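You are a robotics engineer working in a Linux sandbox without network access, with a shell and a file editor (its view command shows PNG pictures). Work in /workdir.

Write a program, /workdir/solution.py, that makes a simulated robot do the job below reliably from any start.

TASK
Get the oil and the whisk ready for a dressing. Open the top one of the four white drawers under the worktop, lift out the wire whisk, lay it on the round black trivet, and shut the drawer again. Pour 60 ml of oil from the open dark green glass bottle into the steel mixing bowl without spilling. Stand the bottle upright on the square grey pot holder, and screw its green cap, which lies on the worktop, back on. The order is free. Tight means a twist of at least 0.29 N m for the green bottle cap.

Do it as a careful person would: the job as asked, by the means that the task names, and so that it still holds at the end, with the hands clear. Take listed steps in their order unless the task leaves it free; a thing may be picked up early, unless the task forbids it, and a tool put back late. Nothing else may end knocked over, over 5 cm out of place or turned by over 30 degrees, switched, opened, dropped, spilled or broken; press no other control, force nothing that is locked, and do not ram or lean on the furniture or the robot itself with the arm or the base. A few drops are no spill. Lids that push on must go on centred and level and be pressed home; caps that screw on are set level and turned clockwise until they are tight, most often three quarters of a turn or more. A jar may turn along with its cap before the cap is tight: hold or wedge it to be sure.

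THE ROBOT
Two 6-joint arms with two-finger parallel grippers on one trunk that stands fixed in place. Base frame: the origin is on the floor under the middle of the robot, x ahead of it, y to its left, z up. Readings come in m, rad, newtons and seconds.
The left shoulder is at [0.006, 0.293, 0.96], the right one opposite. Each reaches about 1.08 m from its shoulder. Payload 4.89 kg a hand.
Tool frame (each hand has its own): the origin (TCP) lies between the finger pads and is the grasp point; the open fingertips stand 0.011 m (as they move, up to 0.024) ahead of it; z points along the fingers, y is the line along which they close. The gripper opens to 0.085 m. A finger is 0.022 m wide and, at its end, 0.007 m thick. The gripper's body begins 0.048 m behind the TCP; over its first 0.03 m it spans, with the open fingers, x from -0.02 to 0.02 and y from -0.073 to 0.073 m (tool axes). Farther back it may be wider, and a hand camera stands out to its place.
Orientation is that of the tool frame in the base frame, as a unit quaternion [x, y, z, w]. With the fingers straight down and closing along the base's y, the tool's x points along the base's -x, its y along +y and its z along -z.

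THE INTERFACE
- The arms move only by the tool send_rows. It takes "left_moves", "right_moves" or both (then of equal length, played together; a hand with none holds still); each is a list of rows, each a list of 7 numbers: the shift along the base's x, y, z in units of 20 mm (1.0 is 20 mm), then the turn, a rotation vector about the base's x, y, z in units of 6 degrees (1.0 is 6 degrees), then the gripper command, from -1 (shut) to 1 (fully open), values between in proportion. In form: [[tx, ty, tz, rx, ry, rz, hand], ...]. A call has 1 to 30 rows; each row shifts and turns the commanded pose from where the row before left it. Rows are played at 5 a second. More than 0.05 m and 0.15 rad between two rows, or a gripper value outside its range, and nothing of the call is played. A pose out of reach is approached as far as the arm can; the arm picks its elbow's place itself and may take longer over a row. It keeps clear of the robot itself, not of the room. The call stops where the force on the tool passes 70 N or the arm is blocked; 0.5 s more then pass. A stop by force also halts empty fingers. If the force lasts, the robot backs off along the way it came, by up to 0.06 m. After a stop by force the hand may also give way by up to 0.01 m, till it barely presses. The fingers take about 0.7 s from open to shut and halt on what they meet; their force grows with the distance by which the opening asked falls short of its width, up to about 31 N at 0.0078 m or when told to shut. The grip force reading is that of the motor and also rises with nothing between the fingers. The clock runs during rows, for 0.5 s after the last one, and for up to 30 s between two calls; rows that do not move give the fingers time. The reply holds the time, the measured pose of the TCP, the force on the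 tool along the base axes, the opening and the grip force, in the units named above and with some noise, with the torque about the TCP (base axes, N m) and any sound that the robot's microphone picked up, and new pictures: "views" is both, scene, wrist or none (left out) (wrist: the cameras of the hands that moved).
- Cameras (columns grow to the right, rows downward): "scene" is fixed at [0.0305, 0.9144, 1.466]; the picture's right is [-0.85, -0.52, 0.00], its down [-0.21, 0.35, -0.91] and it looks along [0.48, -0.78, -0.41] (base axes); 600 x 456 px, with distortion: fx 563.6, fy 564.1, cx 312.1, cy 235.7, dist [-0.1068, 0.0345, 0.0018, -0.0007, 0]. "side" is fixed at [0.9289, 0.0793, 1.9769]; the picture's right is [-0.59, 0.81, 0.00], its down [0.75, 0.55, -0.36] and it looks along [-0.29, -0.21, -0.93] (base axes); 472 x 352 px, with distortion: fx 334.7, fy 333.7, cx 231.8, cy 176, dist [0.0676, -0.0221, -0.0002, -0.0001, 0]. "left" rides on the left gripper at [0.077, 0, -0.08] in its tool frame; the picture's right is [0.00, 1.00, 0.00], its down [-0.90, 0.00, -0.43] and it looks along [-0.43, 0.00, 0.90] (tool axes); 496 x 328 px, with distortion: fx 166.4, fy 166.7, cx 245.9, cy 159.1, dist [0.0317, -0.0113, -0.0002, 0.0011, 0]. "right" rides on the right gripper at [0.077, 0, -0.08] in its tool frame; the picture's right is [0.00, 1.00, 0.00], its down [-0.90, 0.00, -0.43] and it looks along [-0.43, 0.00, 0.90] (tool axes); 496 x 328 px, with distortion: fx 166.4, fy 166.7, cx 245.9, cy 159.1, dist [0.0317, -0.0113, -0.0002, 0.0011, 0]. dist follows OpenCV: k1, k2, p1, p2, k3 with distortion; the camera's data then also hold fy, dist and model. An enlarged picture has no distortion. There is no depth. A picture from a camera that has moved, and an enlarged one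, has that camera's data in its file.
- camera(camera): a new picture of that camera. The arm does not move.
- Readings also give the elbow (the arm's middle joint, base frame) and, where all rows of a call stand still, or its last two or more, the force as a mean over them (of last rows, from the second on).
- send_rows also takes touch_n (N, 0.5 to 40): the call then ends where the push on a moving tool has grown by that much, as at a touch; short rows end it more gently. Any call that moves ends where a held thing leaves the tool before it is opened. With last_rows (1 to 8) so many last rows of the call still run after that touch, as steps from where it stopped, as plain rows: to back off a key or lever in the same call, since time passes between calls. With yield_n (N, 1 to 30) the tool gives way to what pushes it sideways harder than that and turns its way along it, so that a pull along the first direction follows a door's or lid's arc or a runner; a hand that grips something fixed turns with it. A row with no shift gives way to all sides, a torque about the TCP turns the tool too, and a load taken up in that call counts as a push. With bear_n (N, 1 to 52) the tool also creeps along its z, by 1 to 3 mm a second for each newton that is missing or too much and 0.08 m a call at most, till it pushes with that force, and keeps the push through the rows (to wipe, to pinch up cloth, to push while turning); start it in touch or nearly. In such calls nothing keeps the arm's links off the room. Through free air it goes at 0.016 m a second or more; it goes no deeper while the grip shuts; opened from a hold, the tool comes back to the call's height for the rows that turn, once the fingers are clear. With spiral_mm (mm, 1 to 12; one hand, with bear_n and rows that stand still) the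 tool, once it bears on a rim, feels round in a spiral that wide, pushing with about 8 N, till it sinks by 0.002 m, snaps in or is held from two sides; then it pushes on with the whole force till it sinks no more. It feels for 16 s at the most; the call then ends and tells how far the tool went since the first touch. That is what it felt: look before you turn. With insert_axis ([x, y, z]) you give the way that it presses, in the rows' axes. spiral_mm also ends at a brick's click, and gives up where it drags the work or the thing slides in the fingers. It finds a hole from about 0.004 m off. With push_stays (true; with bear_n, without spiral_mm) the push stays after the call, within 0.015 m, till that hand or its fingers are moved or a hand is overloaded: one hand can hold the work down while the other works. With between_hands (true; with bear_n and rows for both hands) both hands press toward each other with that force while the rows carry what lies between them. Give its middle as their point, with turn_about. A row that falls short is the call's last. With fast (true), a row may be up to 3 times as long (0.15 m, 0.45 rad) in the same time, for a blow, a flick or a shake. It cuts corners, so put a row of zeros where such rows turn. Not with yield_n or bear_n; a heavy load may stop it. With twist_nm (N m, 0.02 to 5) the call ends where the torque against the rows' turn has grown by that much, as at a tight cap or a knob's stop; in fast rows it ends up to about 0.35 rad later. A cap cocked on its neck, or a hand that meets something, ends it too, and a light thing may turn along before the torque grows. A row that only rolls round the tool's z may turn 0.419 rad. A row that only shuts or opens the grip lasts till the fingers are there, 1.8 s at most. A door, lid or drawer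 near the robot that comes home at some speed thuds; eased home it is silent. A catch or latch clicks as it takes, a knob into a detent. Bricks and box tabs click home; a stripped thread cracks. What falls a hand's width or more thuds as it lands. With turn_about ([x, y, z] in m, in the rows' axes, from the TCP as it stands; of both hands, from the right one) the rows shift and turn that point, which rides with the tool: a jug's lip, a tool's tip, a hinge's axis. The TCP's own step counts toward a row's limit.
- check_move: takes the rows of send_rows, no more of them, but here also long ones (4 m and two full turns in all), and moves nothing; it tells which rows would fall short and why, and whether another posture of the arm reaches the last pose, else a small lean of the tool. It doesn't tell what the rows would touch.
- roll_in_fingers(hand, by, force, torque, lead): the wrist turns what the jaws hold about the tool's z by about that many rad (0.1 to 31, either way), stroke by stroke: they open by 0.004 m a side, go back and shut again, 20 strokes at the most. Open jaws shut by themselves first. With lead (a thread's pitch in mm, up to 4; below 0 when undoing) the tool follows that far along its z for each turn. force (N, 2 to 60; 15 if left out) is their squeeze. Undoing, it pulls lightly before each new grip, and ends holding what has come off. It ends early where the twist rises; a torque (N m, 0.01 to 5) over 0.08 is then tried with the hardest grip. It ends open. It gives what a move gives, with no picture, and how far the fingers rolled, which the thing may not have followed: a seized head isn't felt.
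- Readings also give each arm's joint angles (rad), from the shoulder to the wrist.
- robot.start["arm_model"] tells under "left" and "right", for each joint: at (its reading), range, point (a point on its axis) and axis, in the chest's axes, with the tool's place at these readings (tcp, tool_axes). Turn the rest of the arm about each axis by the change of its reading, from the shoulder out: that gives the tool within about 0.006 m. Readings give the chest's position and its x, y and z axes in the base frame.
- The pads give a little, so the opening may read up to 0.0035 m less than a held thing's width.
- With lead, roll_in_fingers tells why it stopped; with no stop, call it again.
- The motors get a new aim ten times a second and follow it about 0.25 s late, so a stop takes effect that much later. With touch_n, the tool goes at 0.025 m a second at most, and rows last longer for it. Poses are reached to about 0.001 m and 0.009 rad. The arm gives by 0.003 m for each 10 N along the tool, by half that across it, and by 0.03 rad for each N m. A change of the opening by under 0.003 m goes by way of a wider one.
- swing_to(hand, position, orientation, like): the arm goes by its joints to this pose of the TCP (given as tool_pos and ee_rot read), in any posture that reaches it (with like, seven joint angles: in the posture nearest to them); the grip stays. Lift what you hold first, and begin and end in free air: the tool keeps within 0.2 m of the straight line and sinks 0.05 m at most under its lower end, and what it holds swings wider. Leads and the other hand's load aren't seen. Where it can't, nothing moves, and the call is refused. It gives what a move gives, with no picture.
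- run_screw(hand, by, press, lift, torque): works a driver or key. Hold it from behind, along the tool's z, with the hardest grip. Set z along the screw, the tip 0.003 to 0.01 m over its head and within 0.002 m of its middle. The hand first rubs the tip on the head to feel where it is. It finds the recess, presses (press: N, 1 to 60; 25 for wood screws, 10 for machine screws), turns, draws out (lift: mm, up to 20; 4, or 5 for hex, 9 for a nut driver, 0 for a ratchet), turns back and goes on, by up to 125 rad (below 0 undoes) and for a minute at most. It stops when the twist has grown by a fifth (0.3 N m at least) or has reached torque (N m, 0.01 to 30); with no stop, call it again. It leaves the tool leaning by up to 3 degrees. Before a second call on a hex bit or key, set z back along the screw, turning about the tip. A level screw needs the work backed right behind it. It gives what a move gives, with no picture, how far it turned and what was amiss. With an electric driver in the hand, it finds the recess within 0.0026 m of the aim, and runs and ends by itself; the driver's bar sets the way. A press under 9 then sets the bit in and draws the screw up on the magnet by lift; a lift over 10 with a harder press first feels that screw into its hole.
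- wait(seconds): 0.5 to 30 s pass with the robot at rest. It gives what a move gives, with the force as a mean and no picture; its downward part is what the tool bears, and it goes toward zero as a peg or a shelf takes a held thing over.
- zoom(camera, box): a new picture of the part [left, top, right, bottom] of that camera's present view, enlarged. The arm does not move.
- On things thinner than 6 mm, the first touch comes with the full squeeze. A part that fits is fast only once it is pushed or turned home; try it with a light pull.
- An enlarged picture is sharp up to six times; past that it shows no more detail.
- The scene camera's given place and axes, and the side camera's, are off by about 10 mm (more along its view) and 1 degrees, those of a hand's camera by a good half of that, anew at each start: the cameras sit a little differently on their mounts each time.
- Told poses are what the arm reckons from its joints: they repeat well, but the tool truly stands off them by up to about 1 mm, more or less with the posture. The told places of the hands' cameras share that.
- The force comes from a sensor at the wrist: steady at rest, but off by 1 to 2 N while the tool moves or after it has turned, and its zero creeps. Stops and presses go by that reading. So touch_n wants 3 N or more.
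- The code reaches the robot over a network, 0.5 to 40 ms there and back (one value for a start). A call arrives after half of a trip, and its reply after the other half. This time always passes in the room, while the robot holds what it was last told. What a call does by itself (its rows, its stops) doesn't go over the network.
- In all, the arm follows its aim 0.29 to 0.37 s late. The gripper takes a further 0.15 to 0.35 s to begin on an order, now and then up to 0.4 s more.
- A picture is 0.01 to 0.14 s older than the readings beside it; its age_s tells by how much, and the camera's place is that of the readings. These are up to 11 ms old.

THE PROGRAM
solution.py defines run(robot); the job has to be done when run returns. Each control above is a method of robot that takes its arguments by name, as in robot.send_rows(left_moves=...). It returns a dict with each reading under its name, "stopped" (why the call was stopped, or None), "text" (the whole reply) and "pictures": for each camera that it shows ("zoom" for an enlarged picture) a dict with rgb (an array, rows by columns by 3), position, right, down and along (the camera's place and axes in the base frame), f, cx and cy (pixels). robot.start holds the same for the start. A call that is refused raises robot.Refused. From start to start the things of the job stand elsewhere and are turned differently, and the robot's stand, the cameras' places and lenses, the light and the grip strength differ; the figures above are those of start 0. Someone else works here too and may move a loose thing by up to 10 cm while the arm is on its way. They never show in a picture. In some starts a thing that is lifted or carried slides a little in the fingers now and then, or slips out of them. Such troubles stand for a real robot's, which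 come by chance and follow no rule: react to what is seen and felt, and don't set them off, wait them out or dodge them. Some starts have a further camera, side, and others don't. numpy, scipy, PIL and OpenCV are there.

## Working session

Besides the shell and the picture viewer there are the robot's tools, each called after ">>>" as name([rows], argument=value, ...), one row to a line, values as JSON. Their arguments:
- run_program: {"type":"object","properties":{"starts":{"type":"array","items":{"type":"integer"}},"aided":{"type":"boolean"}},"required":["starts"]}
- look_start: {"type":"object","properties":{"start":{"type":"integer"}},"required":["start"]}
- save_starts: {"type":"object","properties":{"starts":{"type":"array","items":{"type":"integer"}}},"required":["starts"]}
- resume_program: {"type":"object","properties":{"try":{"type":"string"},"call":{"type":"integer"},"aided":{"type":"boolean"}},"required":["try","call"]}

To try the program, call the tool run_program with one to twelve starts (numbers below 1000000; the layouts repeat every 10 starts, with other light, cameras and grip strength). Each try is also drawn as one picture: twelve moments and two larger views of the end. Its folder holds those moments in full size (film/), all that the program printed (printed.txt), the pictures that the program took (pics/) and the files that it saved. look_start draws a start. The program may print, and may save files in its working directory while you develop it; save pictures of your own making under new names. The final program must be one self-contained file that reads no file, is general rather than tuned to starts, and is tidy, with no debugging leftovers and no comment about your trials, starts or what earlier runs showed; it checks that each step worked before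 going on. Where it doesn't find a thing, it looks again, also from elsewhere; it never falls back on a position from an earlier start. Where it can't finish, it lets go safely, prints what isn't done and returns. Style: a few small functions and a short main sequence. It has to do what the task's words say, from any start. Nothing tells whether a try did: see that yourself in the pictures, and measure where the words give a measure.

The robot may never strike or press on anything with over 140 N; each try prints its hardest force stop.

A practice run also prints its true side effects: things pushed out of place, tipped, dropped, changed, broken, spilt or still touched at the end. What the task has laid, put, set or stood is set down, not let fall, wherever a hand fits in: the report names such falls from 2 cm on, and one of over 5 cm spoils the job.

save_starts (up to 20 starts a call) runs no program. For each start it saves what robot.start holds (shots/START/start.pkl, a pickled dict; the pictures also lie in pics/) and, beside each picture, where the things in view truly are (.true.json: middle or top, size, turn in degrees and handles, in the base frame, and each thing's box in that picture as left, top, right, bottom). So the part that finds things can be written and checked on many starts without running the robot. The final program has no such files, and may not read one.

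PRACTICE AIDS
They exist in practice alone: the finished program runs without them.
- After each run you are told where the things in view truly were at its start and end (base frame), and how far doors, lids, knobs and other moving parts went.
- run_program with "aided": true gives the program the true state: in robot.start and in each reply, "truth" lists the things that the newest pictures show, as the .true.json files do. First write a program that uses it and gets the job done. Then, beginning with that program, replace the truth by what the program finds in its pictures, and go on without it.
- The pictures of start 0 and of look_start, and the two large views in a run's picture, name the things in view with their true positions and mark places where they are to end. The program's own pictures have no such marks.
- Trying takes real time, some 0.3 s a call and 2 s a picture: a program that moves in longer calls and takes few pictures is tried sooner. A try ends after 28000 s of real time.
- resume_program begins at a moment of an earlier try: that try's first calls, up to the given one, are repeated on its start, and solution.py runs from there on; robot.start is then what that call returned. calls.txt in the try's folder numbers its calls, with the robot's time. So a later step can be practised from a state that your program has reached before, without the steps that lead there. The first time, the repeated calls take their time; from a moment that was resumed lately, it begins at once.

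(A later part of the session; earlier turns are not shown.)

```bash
        home = not end and arm.move(moved(B, 0.012 * inwards), speed=0.01, touch_n=18)
    finally:
        bar = placed(arm.pose, [0, 0, 0.006])
        cell.draw(max(0.0, (cell.front[:3, 3] - bar) @ inwards) if arm.held or "handle" not in cell.obstacles else start)
        arm.let_go()
    if abs(cell.drawn - end) > 0.008 or not (end or home):
        raise Trouble("the drawer didn't follow")
    arm.park()


def open_drawer(cell):
    """As far as the trunk and the arms allow."""
    for out in np.arange(0.46, 0.2, -0.02):
        corners = placed(cell.front, [[0.03 - out, -0.25, 0.78], [0.03 - out, 0.25, 0.78]])
        if distance_to(cell.obstacles["robot"][0], corners).min() > 0.012 and any(plan[0] > 0.002 for plan in handle_plans(cell, 0, out)):
            return slide_drawer(cell, out)
    raise Trouble("the drawer has no room to open")


def shut_drawer(cell):
    slide_drawer(cell, 0.0)


def pinch(point, floor, azimuth, pitch, lean=0.0):
    """A pose in which the fingertips shut on a point and stay just clear of the floor under it."""
    G = turned(tool_pose(point, azimuth, pitch), point, heading(azimuth), lean)
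    lowest = placed(G, list(product((-0.009, 0.009), (-0.026, 0.026), [0.023])))[:, 2].min()
    return backed(G, (floor + 0.003 - lowest) / -G[2, 2])


def carried(grip, balls):
    """Balls of a thing's frame in that of the tool, whose pose in the thing's frame is the grip."""
    return np.column_stack([placed(inv(grip), balls[:, :3]), balls[:, 3]])


def see_whisk(cell, floor, contrast):
    """Look for the whisk from one place after another, and then once more, enlarged."""
    points = floor[::20, ::20].reshape(-1, 3)
    for distance, azimuths in ((0.5, range(-40, 41, 10)), (0.42, range(-90, -19, 10)), (0.42, range(20, 91, 10))):
        for arm in sorted(cell.arms, key=lambda arm: norm(arm.pose[:3, 3] - points.mean(0))):
            if goals := arm.viewpoints(points, distance - np.array([0, 0.05, 0.1]), (65, 75, 55), np.degrees(yaw_of(cell.front)) + azimuths):
                arm.go(*goals)
                if (W := find_whisk(arm.look(floor), floor, contrast)) is not None:
                    W = find_whisk(arm.look(placed(W, list(product((-0.19, 0.19), (-0.07, 0.07), [0.02])))), floor, contrast)
                arm.park()
                if W is not None:
                    return W
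    return None


def way_up(cell, W, grip):
    """From where the whisk lies, out from under the worktop and up above it."""
    G, depth = W @ grip, placed(inv(cell.front) @ W, WHISK_BALLS[:, :3])[:, 0] + WHISK_BALLS[:, 3]
    out = max(0.0, depth.max() + 0.02) * cell.front[:3, 0] * (W[2, 3] < WORKTOP)
    return [moved(G, 0.008 * UP), moved(G, 0.015 * UP - out), moved(G, (WORKTOP + 0.05 - W[2, 3]) * UP - out)]


def whisk_grips(cell, W):
    """By the handle where it can be reached, else by the wires."""
    stations = ((-0.045, 0), (-0.07, 0.2), (-0.032, 0.3), (-0.1, 0.6), (0.02, 1.5), (0.05, 1.7), (0.095, 2))
    for (x, cost), azimuth, pitch, lean in product(stations, (0, np.pi), np.radians(range(60, 136, 15)), (0, -0.2, 0.2, -0.4, 0.4)):
        grip = pinch(whisk_axis(x), 0, azimuth, pitch, lean)
        opening = min(OPEN, 2 * np.interp(x, *WHISK_PROFILE.T) + 0.024)
        for arm in cell.arms:
            ease = arm.ease([backed(W @ grip, 0.05), W @ grip, *way_up(cell, W, grip)], ignore=["whisk", "trivet"], opening=opening)
            yield merit(ease, 0.02, cost + 2 * abs(lean) + 0.5 * abs(pitch - 1.5)), arm, grip, opening


def whisk_beds(cell, arm, grip):
    """Ways to lay the whisk on the trivet, its heavy handle a little inward and its ends away from the pot holder."""
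    for yaw in np.radians(range(0, 360, 10)):
        W = standing(*cell.places[TRIVET][:2, 3], yaw, WORKTOP + 0.018) @ pose([0.015, 0, 0])
        ease = arm.ease([moved(W @ grip, 0.03 * UP), W @ grip, backed(W @ grip, 0.05)], ignore=["whisk", "trivet", "pot holder"], load=carried(grip, WHISK_BALLS), opening=0.045)
        apart = norm(placed(W, WHISK_BALLS[:, :3]) - cell.places[HOLDER][:3, 3], axis=1) - WHISK_BALLS[:, 3]
        yield merit(ease, 0.015, 20 * max(0, 0.14 - apart.min()) + 0.05 * norm(difference(arm.pose, W @ grip)[1])), W


def take_whisk(cell, W, floor, contrast):
    grips = sorted((option for option in whisk_grips(cell, W) if option[0] > 0), key=lambda option: -option[0])
    usable = (option for option in grips if any(score > 0 for score, _ in whisk_beds(cell, *option[1:3])))
    arm, grip, opening = best(islice(usable, 1), "take the whisk")
    arm.opening = opening
    arm.go(backed(W @ grip, 0.05))
    now = find_whisk(arm.look(cell.around(W, 0.25, 0.1)), floor, contrast)
    log("again", None if now is None else difference(W, now))
    arm.seize("whisk", [backed(W @ grip, 0.05), W @ grip], way_up(cell, W, grip), carried(grip, WHISK_BALLS), (0.005, opening - 0.008))
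    arm.hold = grip
    return arm


def move_whisk(cell):
    arm = cell.holder("whisk")
    if not arm:
        floor = placed(cell.front, grid([-cell.drawn, 0, DRAWER_FLOOR], ([1, 0, 0], 0.07, min(0.51, cell.drawn + 0.07)), ([0, 1, 0], -0.2, 0.2), 0.002))
        W = see_whisk(cell, floor, -0.15)
        if W is None:
            raise Trouble("the whisk isn't to be seen")
        arm = take_whisk(cell, W, floor, -0.15)
    last = cell.locate(TRIVET)
    W, = best(whisk_beds(cell, arm, arm.hold), "lay the whisk on the trivet")
    arm.go(moved(W @ arm.hold, 0.03 * UP), upright=True)
    cell.confirm(TRIVET, arm, 0.025)
    arm.set_down(W @ arm.hold)
    arm.let_go()
    cell.obstacles["whisk"] = [block(W, [-0.145, -0.03, 0], [0.145, 0.03, 0.025]), block(W, [0.03, -0.03, 0], [0.145, 0.03, 0.055])]
    see_whisk(cell, cell.around(W, 0.22, 0.002), 0.45)
E
cat > oil.py <<'E'


BOTTLE_BALLS = np.array([[0, 0, z, r] for z, r in [(0.036, 0.042), (0.075, 0.042), (0.115, 0.042), (0.155, 0.042), (0.19, 0.042), (0.245, 0.018), (0.278, 0.018)]])
BODY_GRIPS = [tool_pose(0.125 * UP - 0.005 * heading(azimuth), azimuth, 0.35) for azimuth in np.radians(range(0, 360, 90))]
NECK_GRIPS = [tool_pose(0.255 * UP - 0.008 * heading(azimuth), azimuth, pitch) for azimuth in np.radians(range(0, 360, 10)) for pitch in (0.1, 0.5, 0.9)]
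BOTTLE_HEIGHT, HOLDER_HEIGHT = 0.292, 0.011


def level_back(G, distance):
    return moved(G, -distance * unit(G[:3, 2] * [1, 1, 0]))


def bottle_ease(arm, G):
    return arm.ease([level_back(G, 0.085), G, moved(G, 0.06 * UP)], ignore=["bottle", "pot holder"], load=np.zeros((0, 4)), opening=OPEN)


def tilted(bowl, towards, twist, tilt):
    """The tool's pose as the bottle tips sideways about its shoulder, till its mouth is over the middle of the bowl."""
    pivot = bowl[:3, 3] - 0.125 * heading(towards) + (0.168 + 0.15 * max(0, 1 - (tilt / 1.3) ** 2)) * UP
    R = turn(heading(towards + np.pi / 2), tilt) @ turn(UP, towards + twist)
    return pose(pivot - 0.182 * R[:, 2], R) @ BODY_GRIPS[0]


def pour_plans(cell, arm):
    for towards, twist, side in product(np.radians(range(0, 360, 10)), np.radians(range(30, 106, 15)), (-1, 1)):
        tipped = partial(tilted, cell.places[BOWL], towards, side * twist)
        ease = arm.ease([tipped(tilt) for tilt in np.linspace(0, 1.8, 8)], ignore=["bottle"], load=carried(BODY_GRIPS[0], BOTTLE_BALLS), opening=0.07)
        yield merit(ease, 0.012, 1 - np.sin(twist)), tipped


def take_bottle(cell, arms, grips):
    B = cell.locate(BOTTLE)
    arm, grip = best(((merit(bottle_ease(arm, B @ grip), 0.04), arm, grip) for arm in arms for grip in grips), "take the bottle")
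    arm.opening = OPEN
    arm.go(level_back(B @ grip, 0.085))
    G = cell.confirm(BOTTLE, arm) @ grip
    arm.hold = grip
    arm.seize("bottle", [level_back(G, 0.085), G], [moved(G, 0.06 * UP)], carried(grip, BOTTLE_BALLS), (0.064, 0.073) if grip[2, 3] < 0.2 else (0.023, 0.033))
    return arm


def put_bottle(cell, arm, suits=lambda B: 1.0):
    """Stand the held bottle on the pot holder, near its middle, turned as suits."""
    last = cell.locate(HOLDER)
    spots = [np.zeros(3), *ring(0.015, 0, count=8), *ring(0.028, 0, count=8)]
    stands = ((standing(*(last[:3, 3] + spot)[:2], yaw, WORKTOP + HOLDER_HEIGHT), norm(spot)) for spot in spots for yaw in np.radians(range(0, 360, 10)))
    options = [(merit(bottle_ease(arm, B @ arm.hold), 0.04, 40 * off), B) for B, off in stands]
    B, = best(((score * suits(B), B) for score, B in options if score > 0), "stand the bottle on the pot holder")
    arm.go(moved(B @ arm.hold, 0.06 * UP), upright=True)
    cell.confirm(HOLDER, arm)
    arm.set_down(B @ arm.hold)
    arm.let_go()
    cell.put(BOTTLE, B)
    arm.park()


def fetch_bottle(cell):
    """The bottle's body in a hand that can pour; if none reaches it, the bottle is first stood where one does."""
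    pourers = [arm for arm in cell.arms if any(score > 0 for score, _ in pour_plans(cell, arm))]
    suits = lambda B: max((merit(bottle_ease(arm, B @ grip), 0.03) for arm in pourers for grip in BODY_GRIPS), default=0)
    arm = cell.holder("bottle")
    if arm in pourers and arm.hold[2, 3] < 0.2:
        return arm
    if arm or suits(cell.locate(BOTTLE)) <= 0:
        direct = any(bottle_ease(arm, cell.places[BOTTLE] @ grip) > 0.005 for arm in cell.arms for grip in BODY_GRIPS)
        put_bottle(cell, arm or take_bottle(cell, cell.arms, BODY_GRIPS if direct else NECK_GRIPS), suits)
    return take_bottle(cell, pourers, BODY_GRIPS)


def ready_to_pour(cell, arm):
    """Bring the bottle over the bowl, and the other camera to where it sees the bowl's floor past it."""
    floor = placed(cell.locate(BOWL), ring(0.06, 0.008))
    for score, tipped in sorted(pour_plans(cell, arm), key=lambda plan: -plan[0])[:40:4]:
        postures = ik(arm.hand, [tipped(tilt) for tilt in (0, 0.6, 1.1, 1.6)])
        if score > 0 and (goals := arm.other.viewpoints(floor, (0.5, 0.6, 0.7, 0.8, 0.9), (56, 50, 45, 41, 38), other=postures)):
            arm.go(tipped(0), upright=True)
            arm.other.go(*goals)
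            cell.confirm(BOWL, arm, 0.02)
            return tipped
    raise Trouble("the bowl can't be both reached and watched")


def pour_oil(cell):
    cell.locate(BOWL)
    arm = fetch_bottle(cell)
    tipped = ready_to_pour(cell, arm)
    arm.move(*[tipped(t) for t in np.radians(range(10, 81, 10))])
    rim = placed(cell.places[BOWL], solid((0.115, 0.105), (0.06, 0)))
    last = 80
    for t in [84, 86, 87, 88, 89, 90, 90.5, 91, 91.5, 92, 92, 92, 92]:
        arm.play([arm.row(*difference(tipped(np.radians(last)), tipped(np.radians(t))))])
        last = t
        arm.other.look(rim)
    arm.move(*[tipped(t) for t in np.radians(range(80, -1, -10))])
    arm.other.look(rim)
    arm.other.park()


def stand_bottle(cell):
    if arm := cell.holder("bottle"):
        put_bottle(cell, arm)
    shift, _ = difference(cell.locate(HOLDER), cell.locate(BOTTLE))
E
cat > cap.py <<'E'


CAP_BALLS = np.array([[0, 0, 0.011, 0.018]])


def strokes(cell, arm, pitch):
    """Turns (from, by) that the hand can give the cap on the bottle."""
    mouth = cell.places[BOTTLE][:3, 3] + BOTTLE_HEIGHT * UP
    azimuths = np.radians(range(0, 360, 10))
    poses = np.array([[pinch(mouth + (z + 0.012) * UP, mouth[2] + z, azimuth, pitch) for z in (-0.025, 0.04)] for azimuth in azimuths])
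    for k, count in product(range(36), (4, 6, 9, 12)):
        yield merit(arm.ease(poses[k - np.arange(count + 1)], ignore=["bottle"], opening=0.05), 0.025, -np.log(count)), azimuths[k], azimuths[count]


def cap_grips(cell):
    C = cell.places[CAP]
    for arm, pitch in product(cell.arms, np.radians([90, 80, 70, 62])):
        turning = max(score for score, *_ in strokes(cell, arm, pitch))
        for azimuth in np.radians(range(0, 360, 10)) if turning > 0 else ():
            grip = pinch(0.012 * UP, 0, azimuth, pitch)
            yield turning * merit(arm.ease([moved(C @ grip, 0.05 * UP), C @ grip], ignore=["cap", "pot holder"], opening=0.055), 0.03, -0.3 * pitch), arm, grip


def take_cap(cell):
    C = cell.locate(CAP)
    arm, grip = best(cap_grips(cell), "take the cap to the bottle")
    arm.opening, arm.hold = 0.055, grip
    arm.go(moved(C @ grip, 0.05 * UP))
    G = cell.confirm(CAP, arm) @ grip
    arm.seize("cap", [moved(G, 0.035 * UP), G], [moved(G, 0.05 * UP)], carried(grip, CAP_BALLS), (0.029, 0.036))
    return arm


def cap_bottle(cell):
    cell.locate(BOTTLE)
    arm = cell.holder("cap") or take_cap(cell)
    pitch = np.arcsin(-arm.hold[2, 2])
    azimuth, sweep = best(strokes(cell, arm, pitch), "turn the cap")
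    mouth = cell.locate(BOTTLE)[:3, 3] + BOTTLE_HEIGHT * UP
    over = lambda z, a: pinch(mouth + (z + 0.012) * UP, mouth[2] + z, a, pitch)
    arm.go(over(0.035, azimuth - sweep))
    box = mouth + solid((0.03, -0.03), (0.03, 0.06))
    arm.look(box)
    arm.move(over(0.035, azimuth - sweep / 2), over(0.035, azimuth), speed=0.2)
    arm.look(box)
    T = truth(cell); log(mouth, T['green bottle cap'], T['olive oil bottle'])
    mouth = np.array(T['olive oil bottle']['centre']) + 0.146 * UP
    d = (mouth - T['green bottle cap']['centre']) * [1, 1, 0]
    arm.move(moved(arm.pose, d - 0.03 * UP), speed=0.04)
    arm.look(box)
    arm.move(moved(arm.pose, -0.03 * UP), speed=0.01, touch_n=4)
    arm.look(box); T = truth(cell); log(T['green bottle cap'], T['olive oil bottle'])
    arm.held = None
    for k in range(int(8 / sweep)):
        G = arm.pose
        arm.move(moved(G, -0.005 * UP), speed=0.02)
        felt = arm.follow([turned(arm.pose, mouth, UP, -a) for a in np.linspace(0, sweep, 20)], 0.15, twist_nm=0.5)
        cell.call("wait", seconds=0.5)
        arm.look(box); T = truth(cell); log(T['green bottle cap'], T['olive oil bottle'])
        arm.move(moved(arm.pose, 0.005 * UP), speed=0.03)
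        arm.grip(0.05)
        if felt: break
        arm.follow([turned(arm.pose, mouth, UP, a) for a in np.linspace(0, sweep, 20)], 0.24)
        arm.grip(0)
    arm.let_go()
    arm.park()
E
cat > main0.py <<'E'


def run(robot):
    cell = Cell(robot)
    for step in (survey, open_drawer, move_whisk, shut_drawer, pour_oil, stand_bottle, cap_bottle):
        log("=====", step.__name__)
        for attempt in range(2):
            try:
                step(cell)
                break
            except Trouble as e:
                log("TROUBLE", e); print(step.__name__, e)
                for arm in cell.arms:
                    if not arm.held: arm.let_go(); arm.park()
E
echo "kin motion view fit mount counter things arm cell survey drawer oil cap" > parts.txt
cat > mk <<'E'
#!/bin/bash
cd /workdir/dev; cat $(for p in $(cat parts.txt) dbg ${@:-main0}; do echo $p.py; done) > ../solution.py
E
chmod +x mk
python3 - <<'E'
s=open('/workdir/dev/lib.py').read()
s=s.replace("from mock import load","from mock import load\nlog=lambda *a:None")
open('/workdir/dev/lib.py','w').write(s)
E
cat > t.py <<'E'
from lib import *
import lib,time
lib.log=lambda *a:print('%.2f %.2f'%a[1:3],end=' ')
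for r in R9:
    c=calls(r)
    for h,k in (('left',0),('right',5)):
        vs=[View(pic(q)) for q in c[k:k+3]]
        M,sh=find_mount(vs[0],vs[1:]); print('%.2f %.2f'%(sh,np.degrees(np.linalg.norm(difference(M,MOUNTS[r,h])[1]))),end=' ')
print()
for r in R5:
    c=calls(r); T=TR(c); F=true_front(T); out=T['top worktop drawer']['now']; w=true_pose(T['whisk'])
    for k in (-2,-1):
        v=V(r,c[k]);t=time.time(); W=find_whisk(v,placed(F,grid([-out,0,.729],([1,0,0],.07,min(.51,out+.07)),([0,1,0],-.2,.2),.002)),-.15)
        d=difference(np.eye(4),np.linalg.inv(w)@W) if W is not None else np.zeros((2,3))
        print((d[0][:2]*1000).round(1),np.degrees(d[1][2]).round(1),'%.1f'%(time.time()-t),end=' | ')
    print()
E
python3 t.py
```

```text
1.00 0.01 1.00 0.01 1.00 0.01 1.00 0.02 1.00 0.01 1.00 0.03 1.00 0.03 1.00 0.00 1.00 0.02 1.00 0.02 1.00 0.01 1.00 0.00 1.00 0.01 1.00 0.01 1.00 0.01 1.00 0.02 1.00 0.01 1.00 0.01 0.99 0.00 1.00 0.00 1.00 0.01 1.00 0.01 1.00 0.00 1.00 0.01 
0.69 0.48 [ 0.9 -0.9] -1.0 0.7 | 0.71 0.46 [-1.9 -0.8] -1.0 0.7 | 
0.65 0.35 [ 3.6 -0.6] 2.0 0.7 | 0.78 0.44 [ 5.2 -1.8] 2.0 0.7 | 
0.54 0.41 [-7.9  2.3] -2.0 0.7 | 0.67 0.47 [-7.9  2.3] -2.0 0.7 | 
0.78 0.44 [ 2.3 -4.3] -1.0 0.8 | 0.72 0.46 [-3.3 -2. ] -1.0 0.8 | 
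0.59 0.45 [ 0.6 -0.6] 1.0 0.7 | 0.78 0.44 [ 2.5 -1.1] 1.0 0.8 | 
0.54 0.53 [-10.4  -6.1] 2.0 0.7 | 0.58 0.52 [10.9 -2. ] 2.0 0.8 | 
0.48 0.45 [-82.3   1.7] 2.0 0.7 | 0.49 0.44 [-80.4   1.2] 2.0 0.8 | 
0.74 0.43 [-6.   1.7] 2.0 0.8 | 0.77 0.44 [-6.   1.7] 2.0 0.8 | 
0.42 0.42 [0. 0.] 0.0 0.7 | 0.46 0.46 [5.1 5. ] -174.0 0.7 | 
0.85 0.42 [ 0.6 -1.6] -0.0 0.7 | 0.81 0.44 [ 0.6 -1.6] -0.0 0.8 | 
```

```bash
cd /workdir/dev; ls -la; wc -l *.py; cat mk; cat parts.txt; cat kin.py motion.py
```

```text
total 156
drwxr-xr-x 3 agent agent 4096 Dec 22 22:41 .
drwxr-xr-x 8 agent agent 4096 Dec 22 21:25 ..
-rw-r--r-- 1 agent agent 8883 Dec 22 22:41 arm.py
-rw-r--r-- 1 agent agent 3426 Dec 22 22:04 bottle0.py
-rw-r--r-- 1 agent agent 3053 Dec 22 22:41 cap.py
-rw-r--r-- 1 agent agent 4693 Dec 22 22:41 cell.py
-rw-r--r-- 1 agent agent 1954 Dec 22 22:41 counter.py
-rw-r--r-- 1 agent agent 1440 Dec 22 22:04 dbg.py
-rw-r--r-- 1 agent agent 7170 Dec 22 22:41 drawer.py
-rw-r--r-- 1 agent agent 1015 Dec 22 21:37 drawer0.py
-rw-r--r-- 1 agent agent 1757 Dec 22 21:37 e2.py
-rw-r--r-- 1 agent agent 1681 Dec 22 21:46 e3.py
-rw-r--r-- 1 agent agent 3018 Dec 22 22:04 e4.py
-rw-r--r-- 1 agent agent 1110 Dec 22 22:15 e6.py
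-rw-r--r-- 1 agent agent 5129 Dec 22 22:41 fit.py
-rw-r--r-- 1 agent agent 3505 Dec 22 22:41 kin.py
-rwxr-xr-x 1 agent agent  231 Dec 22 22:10 lg
-rw-r--r-- 1 agent agent 3055 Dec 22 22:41 lib.py
-rw-r--r-- 1 agent agent  468 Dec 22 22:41 main0.py
-rwxr-xr-x 1 agent agent  116 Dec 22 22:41 mk
-rw-r--r-- 1 agent agent 1870 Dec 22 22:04 mock.py
-rw-r--r-- 1 agent agent 4304 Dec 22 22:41 motion.py
-rw-r--r-- 1 agent agent 1216 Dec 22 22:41 mount.py
-rw-r--r-- 1 agent agent 5078 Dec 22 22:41 oil.py
drwxr-xr-x 2 agent agent 4096 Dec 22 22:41 old
-rw-r--r-- 1 agent agent   72 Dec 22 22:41 parts.txt
-rw-r--r-- 1 agent agent 1773 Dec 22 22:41 survey.py
-rw-r--r-- 1 agent agent  814 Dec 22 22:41 t.py
-rw-r--r-- 1 agent agent  563 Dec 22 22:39 t2.py
-rw-r--r-- 1 agent agent 5286 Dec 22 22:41 things.py
-rw-r--r-- 1 agent agent 3407 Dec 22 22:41 view.py
  162 arm.py
   55 bottle0.py
   66 cap.py
   86 cell.py
   37 counter.py
   29 dbg.py
  135 drawer.py
   19 drawer0.py
   32 e2.py
   29 e3.py
   49 e4.py
   16 e6.py
   87 fit.py
   91 kin.py
   53 lib.py
   14 main0.py
   31 mock.py
   92 motion.py
   21 mount.py
  102 oil.py
   42 survey.py
   16 t.py
   12 t2.py
   75 things.py
   74 view.py
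 1425 total
#!/bin/bash
cd /workdir/dev; cat $(for p in $(cat parts.txt) dbg ${@:-main0}; do echo $p.py; done) > ../solution.py
kin motion view fit mount counter things arm cell survey drawer oil cap
from itertools import product

import cv2
import numpy as np
from numpy.linalg import inv, norm
from scipy import ndimage
from scipy.spatial.distance import cdist
from scipy.spatial.transform import Rotation

UP = np.array([0.0, 0.0, 1.0])
SHOULDER = np.array([0.06, -0.42, 0.96])
UPPER, FORE, SIDE, WRIST, TOOL = 0.425, 0.392, 0.134, 0.100, 0.242
Q_MIN = np.array([-2.9, -1.6, 0.2, 0.45, 0.25, -3.0])
Q_MAX = np.array([2.9, 1.9, 2.6, 4.0, 2.47, 3.0])


def unit(v):
    return np.asarray(v, float) / norm(v, axis=-1, keepdims=True)


def heading(angle):
    return np.array([np.cos(angle), np.sin(angle), 0.0])


def turn(axis, angle):
    return Rotation.from_rotvec(np.asarray(axis, float) * angle).as_matrix()


def pose(position, rotation=np.eye(3)):
    T = np.eye(4)
    T[:3, :3], T[:3, 3] = rotation, position
    return T


def yaw_of(T):
    return np.arctan2(T[1, 0], T[0, 0])


def tool_pose(position, azimuth, pitch):
    """The fingers point along the azimuth, pitched below the level, and close level; the camera is underneath."""
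    z = heading(azimuth) * np.cos(pitch) - UP * np.sin(pitch)
    y = heading(azimuth + np.pi / 2)
    return pose(position, np.column_stack([np.cross(y, z), y, z]))


def mirrored(hand, T):
    M = np.diag([1.0, -1.0 if hand == "left" else 1.0, 1.0, 1.0])
    return M @ T @ M


def leeway(q):
    """How far postures are from a joint's end and from folding the hand into the upper arm."""
    return np.minimum(np.minimum(q - Q_MIN, Q_MAX - q).min(1), 1.1 - q[:, 2] + q[:, 3])


def ik(hand, poses):
    T = mirrored(hand, np.asarray(poses).reshape(-1, 4, 4))
    x, z = T[:, :3, 0], T[:, :3, 2]
    W = T[:, :3, 3] - TOOL * z - SHOULDER
    with np.errstate(invalid="ignore"):
        q1 = np.arctan2(W[:, 1], W[:, 0]) - np.arcsin(SIDE / np.hypot(W[:, 0], W[:, 1]))
        out = np.column_stack([np.cos(q1), np.sin(q1), 0 * q1])
        q5 = np.arccos(np.sum(z * np.cross(UP, out), 1))
        bend = np.arctan2(-np.sum(z * out, 1), -z[:, 2])
        w = np.cos(bend)[:, None] * out - np.sin(bend)[:, None] * UP
        q6 = np.arctan2(np.sum(x * np.cross(w, z), 1), -np.sum(x * w, 1))
        r, h = np.sum((W - WRIST * w) * out, 1), (W - WRIST * w)[:, 2]
        q3 = np.arccos((r * r + h * h - UPPER ** 2 - FORE ** 2) / (2 * UPPER * FORE))
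        q2 = np.arctan2(r, h) - np.arctan2(FORE * np.sin(q3), UPPER + FORE * np.cos(q3))
    q = np.column_stack([q1, q2, q3, q2 + q3 - bend, q5, q6])
    q[~(leeway(q) >= 0)] = np.nan
    return q


def fk(hand, q):
    """Tool poses, and the points along the arm from the shoulder to the wrist."""
    q1, q2, q3, q4, q5, q6 = np.atleast_2d(q).T[:, :, None]
    out = np.hstack([np.cos(q1), np.sin(q1), 0 * q1])
    side = np.cross(UP, out)
    leaning = lambda a: np.sin(a) * out + np.cos(a) * UP
    elbow = SHOULDER + UPPER * leaning(q2)
    wrist = elbow + FORE * leaning(q2 + q3)
    w = leaning(q2 + q3 - q4 + np.pi / 2)
    z = side * np.cos(q5) - leaning(q2 + q3 - q4) * np.sin(q5)
    x = np.cross(w, z) * np.sin(q6) - w * np.cos(q6)
    knuckle = wrist + SIDE * side + WRIST * w
    T = np.tile(np.eye(4), (len(out), 1, 1))
    T[:, :3] = np.stack([x, np.cross(z, x), z, knuckle + TOOL * z], 2)
    links = np.stack([SHOULDER + 0.14 * side, elbow + 0.14 * side, elbow, wrist, wrist - 0.02 * side, wrist + SIDE * side,
                      wrist + SIDE * side - 0.02 * w, knuckle, knuckle - 0.02 * z, knuckle + 0.14 * z], 1)
    return mirrored(hand, T), links * [1, -1 if hand == "left" else 1, 1]


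class Trouble(Exception):
    """A step cannot be finished."""


def moved(T, shift):
    return pose(T[:3, 3] + shift, T[:3, :3])


def turned(T, point, axis, angle):
    R = turn(axis, angle)
    return pose(point + R @ (T[:3, 3] - point), R @ T[:3, :3])


def backed(T, distance):
    return moved(T, -distance * T[:3, 2])


def line(*poses, step=0.01):
    """Poses along straight legs through the given ones."""
    path = [poses[0]]
    for A, B in zip(poses, poses[1:]):
        shift, spin = difference(A, B)
        n = int(max(norm(shift) / step, norm(spin) / (3 * step))) + 1
        path += [pose(A[:3, 3] + k / n * shift, turn(spin, k / n) @ A[:3, :3]) for k in range(1, n + 1)]


def difference(A, B):
    return B[:3, 3] - A[:3, 3], Rotation.from_matrix(B[:3, :3] @ A[:3, :3].T).as_rotvec()


def block(frame, low, high, radius=0.0):
    """An obstacle: a box in a frame, its upright edges rounded off."""
    low, high = np.array(low, float), np.array(high, float)
    return frame @ pose((low + high) / 2), (high - low) / 2 - [radius, radius, 0], radius


def column(foot, radius, height):
    return block(pose(foot), [-radius, -radius, 0], [radius, radius, height], radius)


def distance_to(obstacle, points):
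    frame, half, radius = obstacle
    d = np.abs((points - frame[:3, 3]) @ frame[:3, :3]) - half
    level = norm(np.maximum(d[..., :2], 0), axis=-1) + np.minimum(d[..., :2].max(-1), 0) - radius
    return np.hypot(np.maximum(level, 0), np.maximum(d[..., 2], 0)) + np.minimum(np.maximum(level, d[..., 2]), 0)


OPEN = 0.085
CAMERA = np.array([0.077, 0.0, -0.08])
LINKS = [(0, 1, 8, 0.06), (1, 2, 3, 0.062), (2, 3, 9, 0.045), (4, 5, 4, 0.048), (6, 7, 3, 0.048), (8, 9, 5, 0.045)]


def hand_balls(opening):
    """Balls (x, y, z, radius) that cover the camera, the palm and the fingers."""
    half, ahead = opening / 2, 0.013 * (1 - (opening / OPEN) ** 2)
    finger = [(0.036 + 0.35 * half, -0.065, 0.024), (0.016 + 0.9 * half, ahead - 0.036, 0.018), (half + 0.005, ahead - 0.014, 0.011), (half + 0.003, ahead + 0.002, 0.009)]
    return np.array([[0.085, 0, -0.092, 0.026], [0, 0, -0.08, 0.034]] + [[0, side * y, z, r] for side in (-1, 1) for y, z, r in finger])


def paced(path, speed):
    """Poses along a path, one for each row, that gather speed and lose it gently."""
    steps = np.array([np.concatenate(difference(A, B)) for A, B in zip(path, path[1:])])
    along = np.concatenate([[0], np.cumsum(np.maximum(norm(steps[:, :3], axis=1), norm(steps[:, 3:], axis=1) / 3) + 1e-9)])
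    count = int(along[-1] / (0.2 * speed)) + 2
    pace = np.minimum(np.minimum(np.arange(1, count + 1), np.arange(count, 0, -1)), 2)
    stops = [path[0]]
    for s in np.interp(np.cumsum(pace) / pace.sum() * along[-1], along, np.arange(len(path))):
        k = min(int(s), len(steps) - 1)
        stops.append(pose(path[k][:3, 3] + (s - k) * steps[k, :3], turn(steps[k, 3:], s - k) @ path[k][:3, :3]))
    return stops


def joint_path(hand, start, end, rng, spread):
    """Tool poses from one posture to another, by a random detour."""
    vias = np.linspace(start, end, 4)[1:3] + spread ** 0.5 * (rng.normal(size=6) + 0.5 * rng.normal(size=(2, 6))) * [0.6, 0.5, 0.5, 0.5, 0.3, 0]
    corners = np.vstack([start, np.clip(vias, Q_MIN + 0.01, Q_MAX - 0.01), end])
    return fk(hand, np.vstack([np.linspace(a, b, int(np.abs(b - a).max() / 0.04) + 2) for a, b in zip(corners, corners[1:])]))[0]


def upright_path(hand, start, goal, rng, spread):
    """Tool poses round the shoulder to the goal, by a random detour, turning about the vertical only."""
    base = mirrored(hand, pose(SHOULDER))[:3, 3]
    a, b = (np.array([np.hypot(x, y), np.arctan2(y, x), z]) for x, y, z in (start[:3, 3] - base, goal[:3, 3] - base))
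    spin = Rotation.from_matrix(turn(UP, a[1] - b[1]) @ goal[:3, :3] @ start[:3, :3].T).as_rotvec()
    if norm(spin) > 1.5 and rng.random() < spread:
        spin -= 2 * np.pi * unit(spin)
    bulge = spread ** 0.5 * np.array([0.2 * rng.normal(), 0.2 * rng.normal(), 0.3 * rng.random()])
    stops = ((s, *(a + s * (b - a) + np.sin(np.pi * s) * bulge)) for s in np.linspace(0, 1, 40))
    return np.array([pose(base + r * heading(angle) + z * UP, turn(UP, angle - a[1]) @ turn(spin, s) @ start[:3, :3]) for s, r, angle, z in stops])
```

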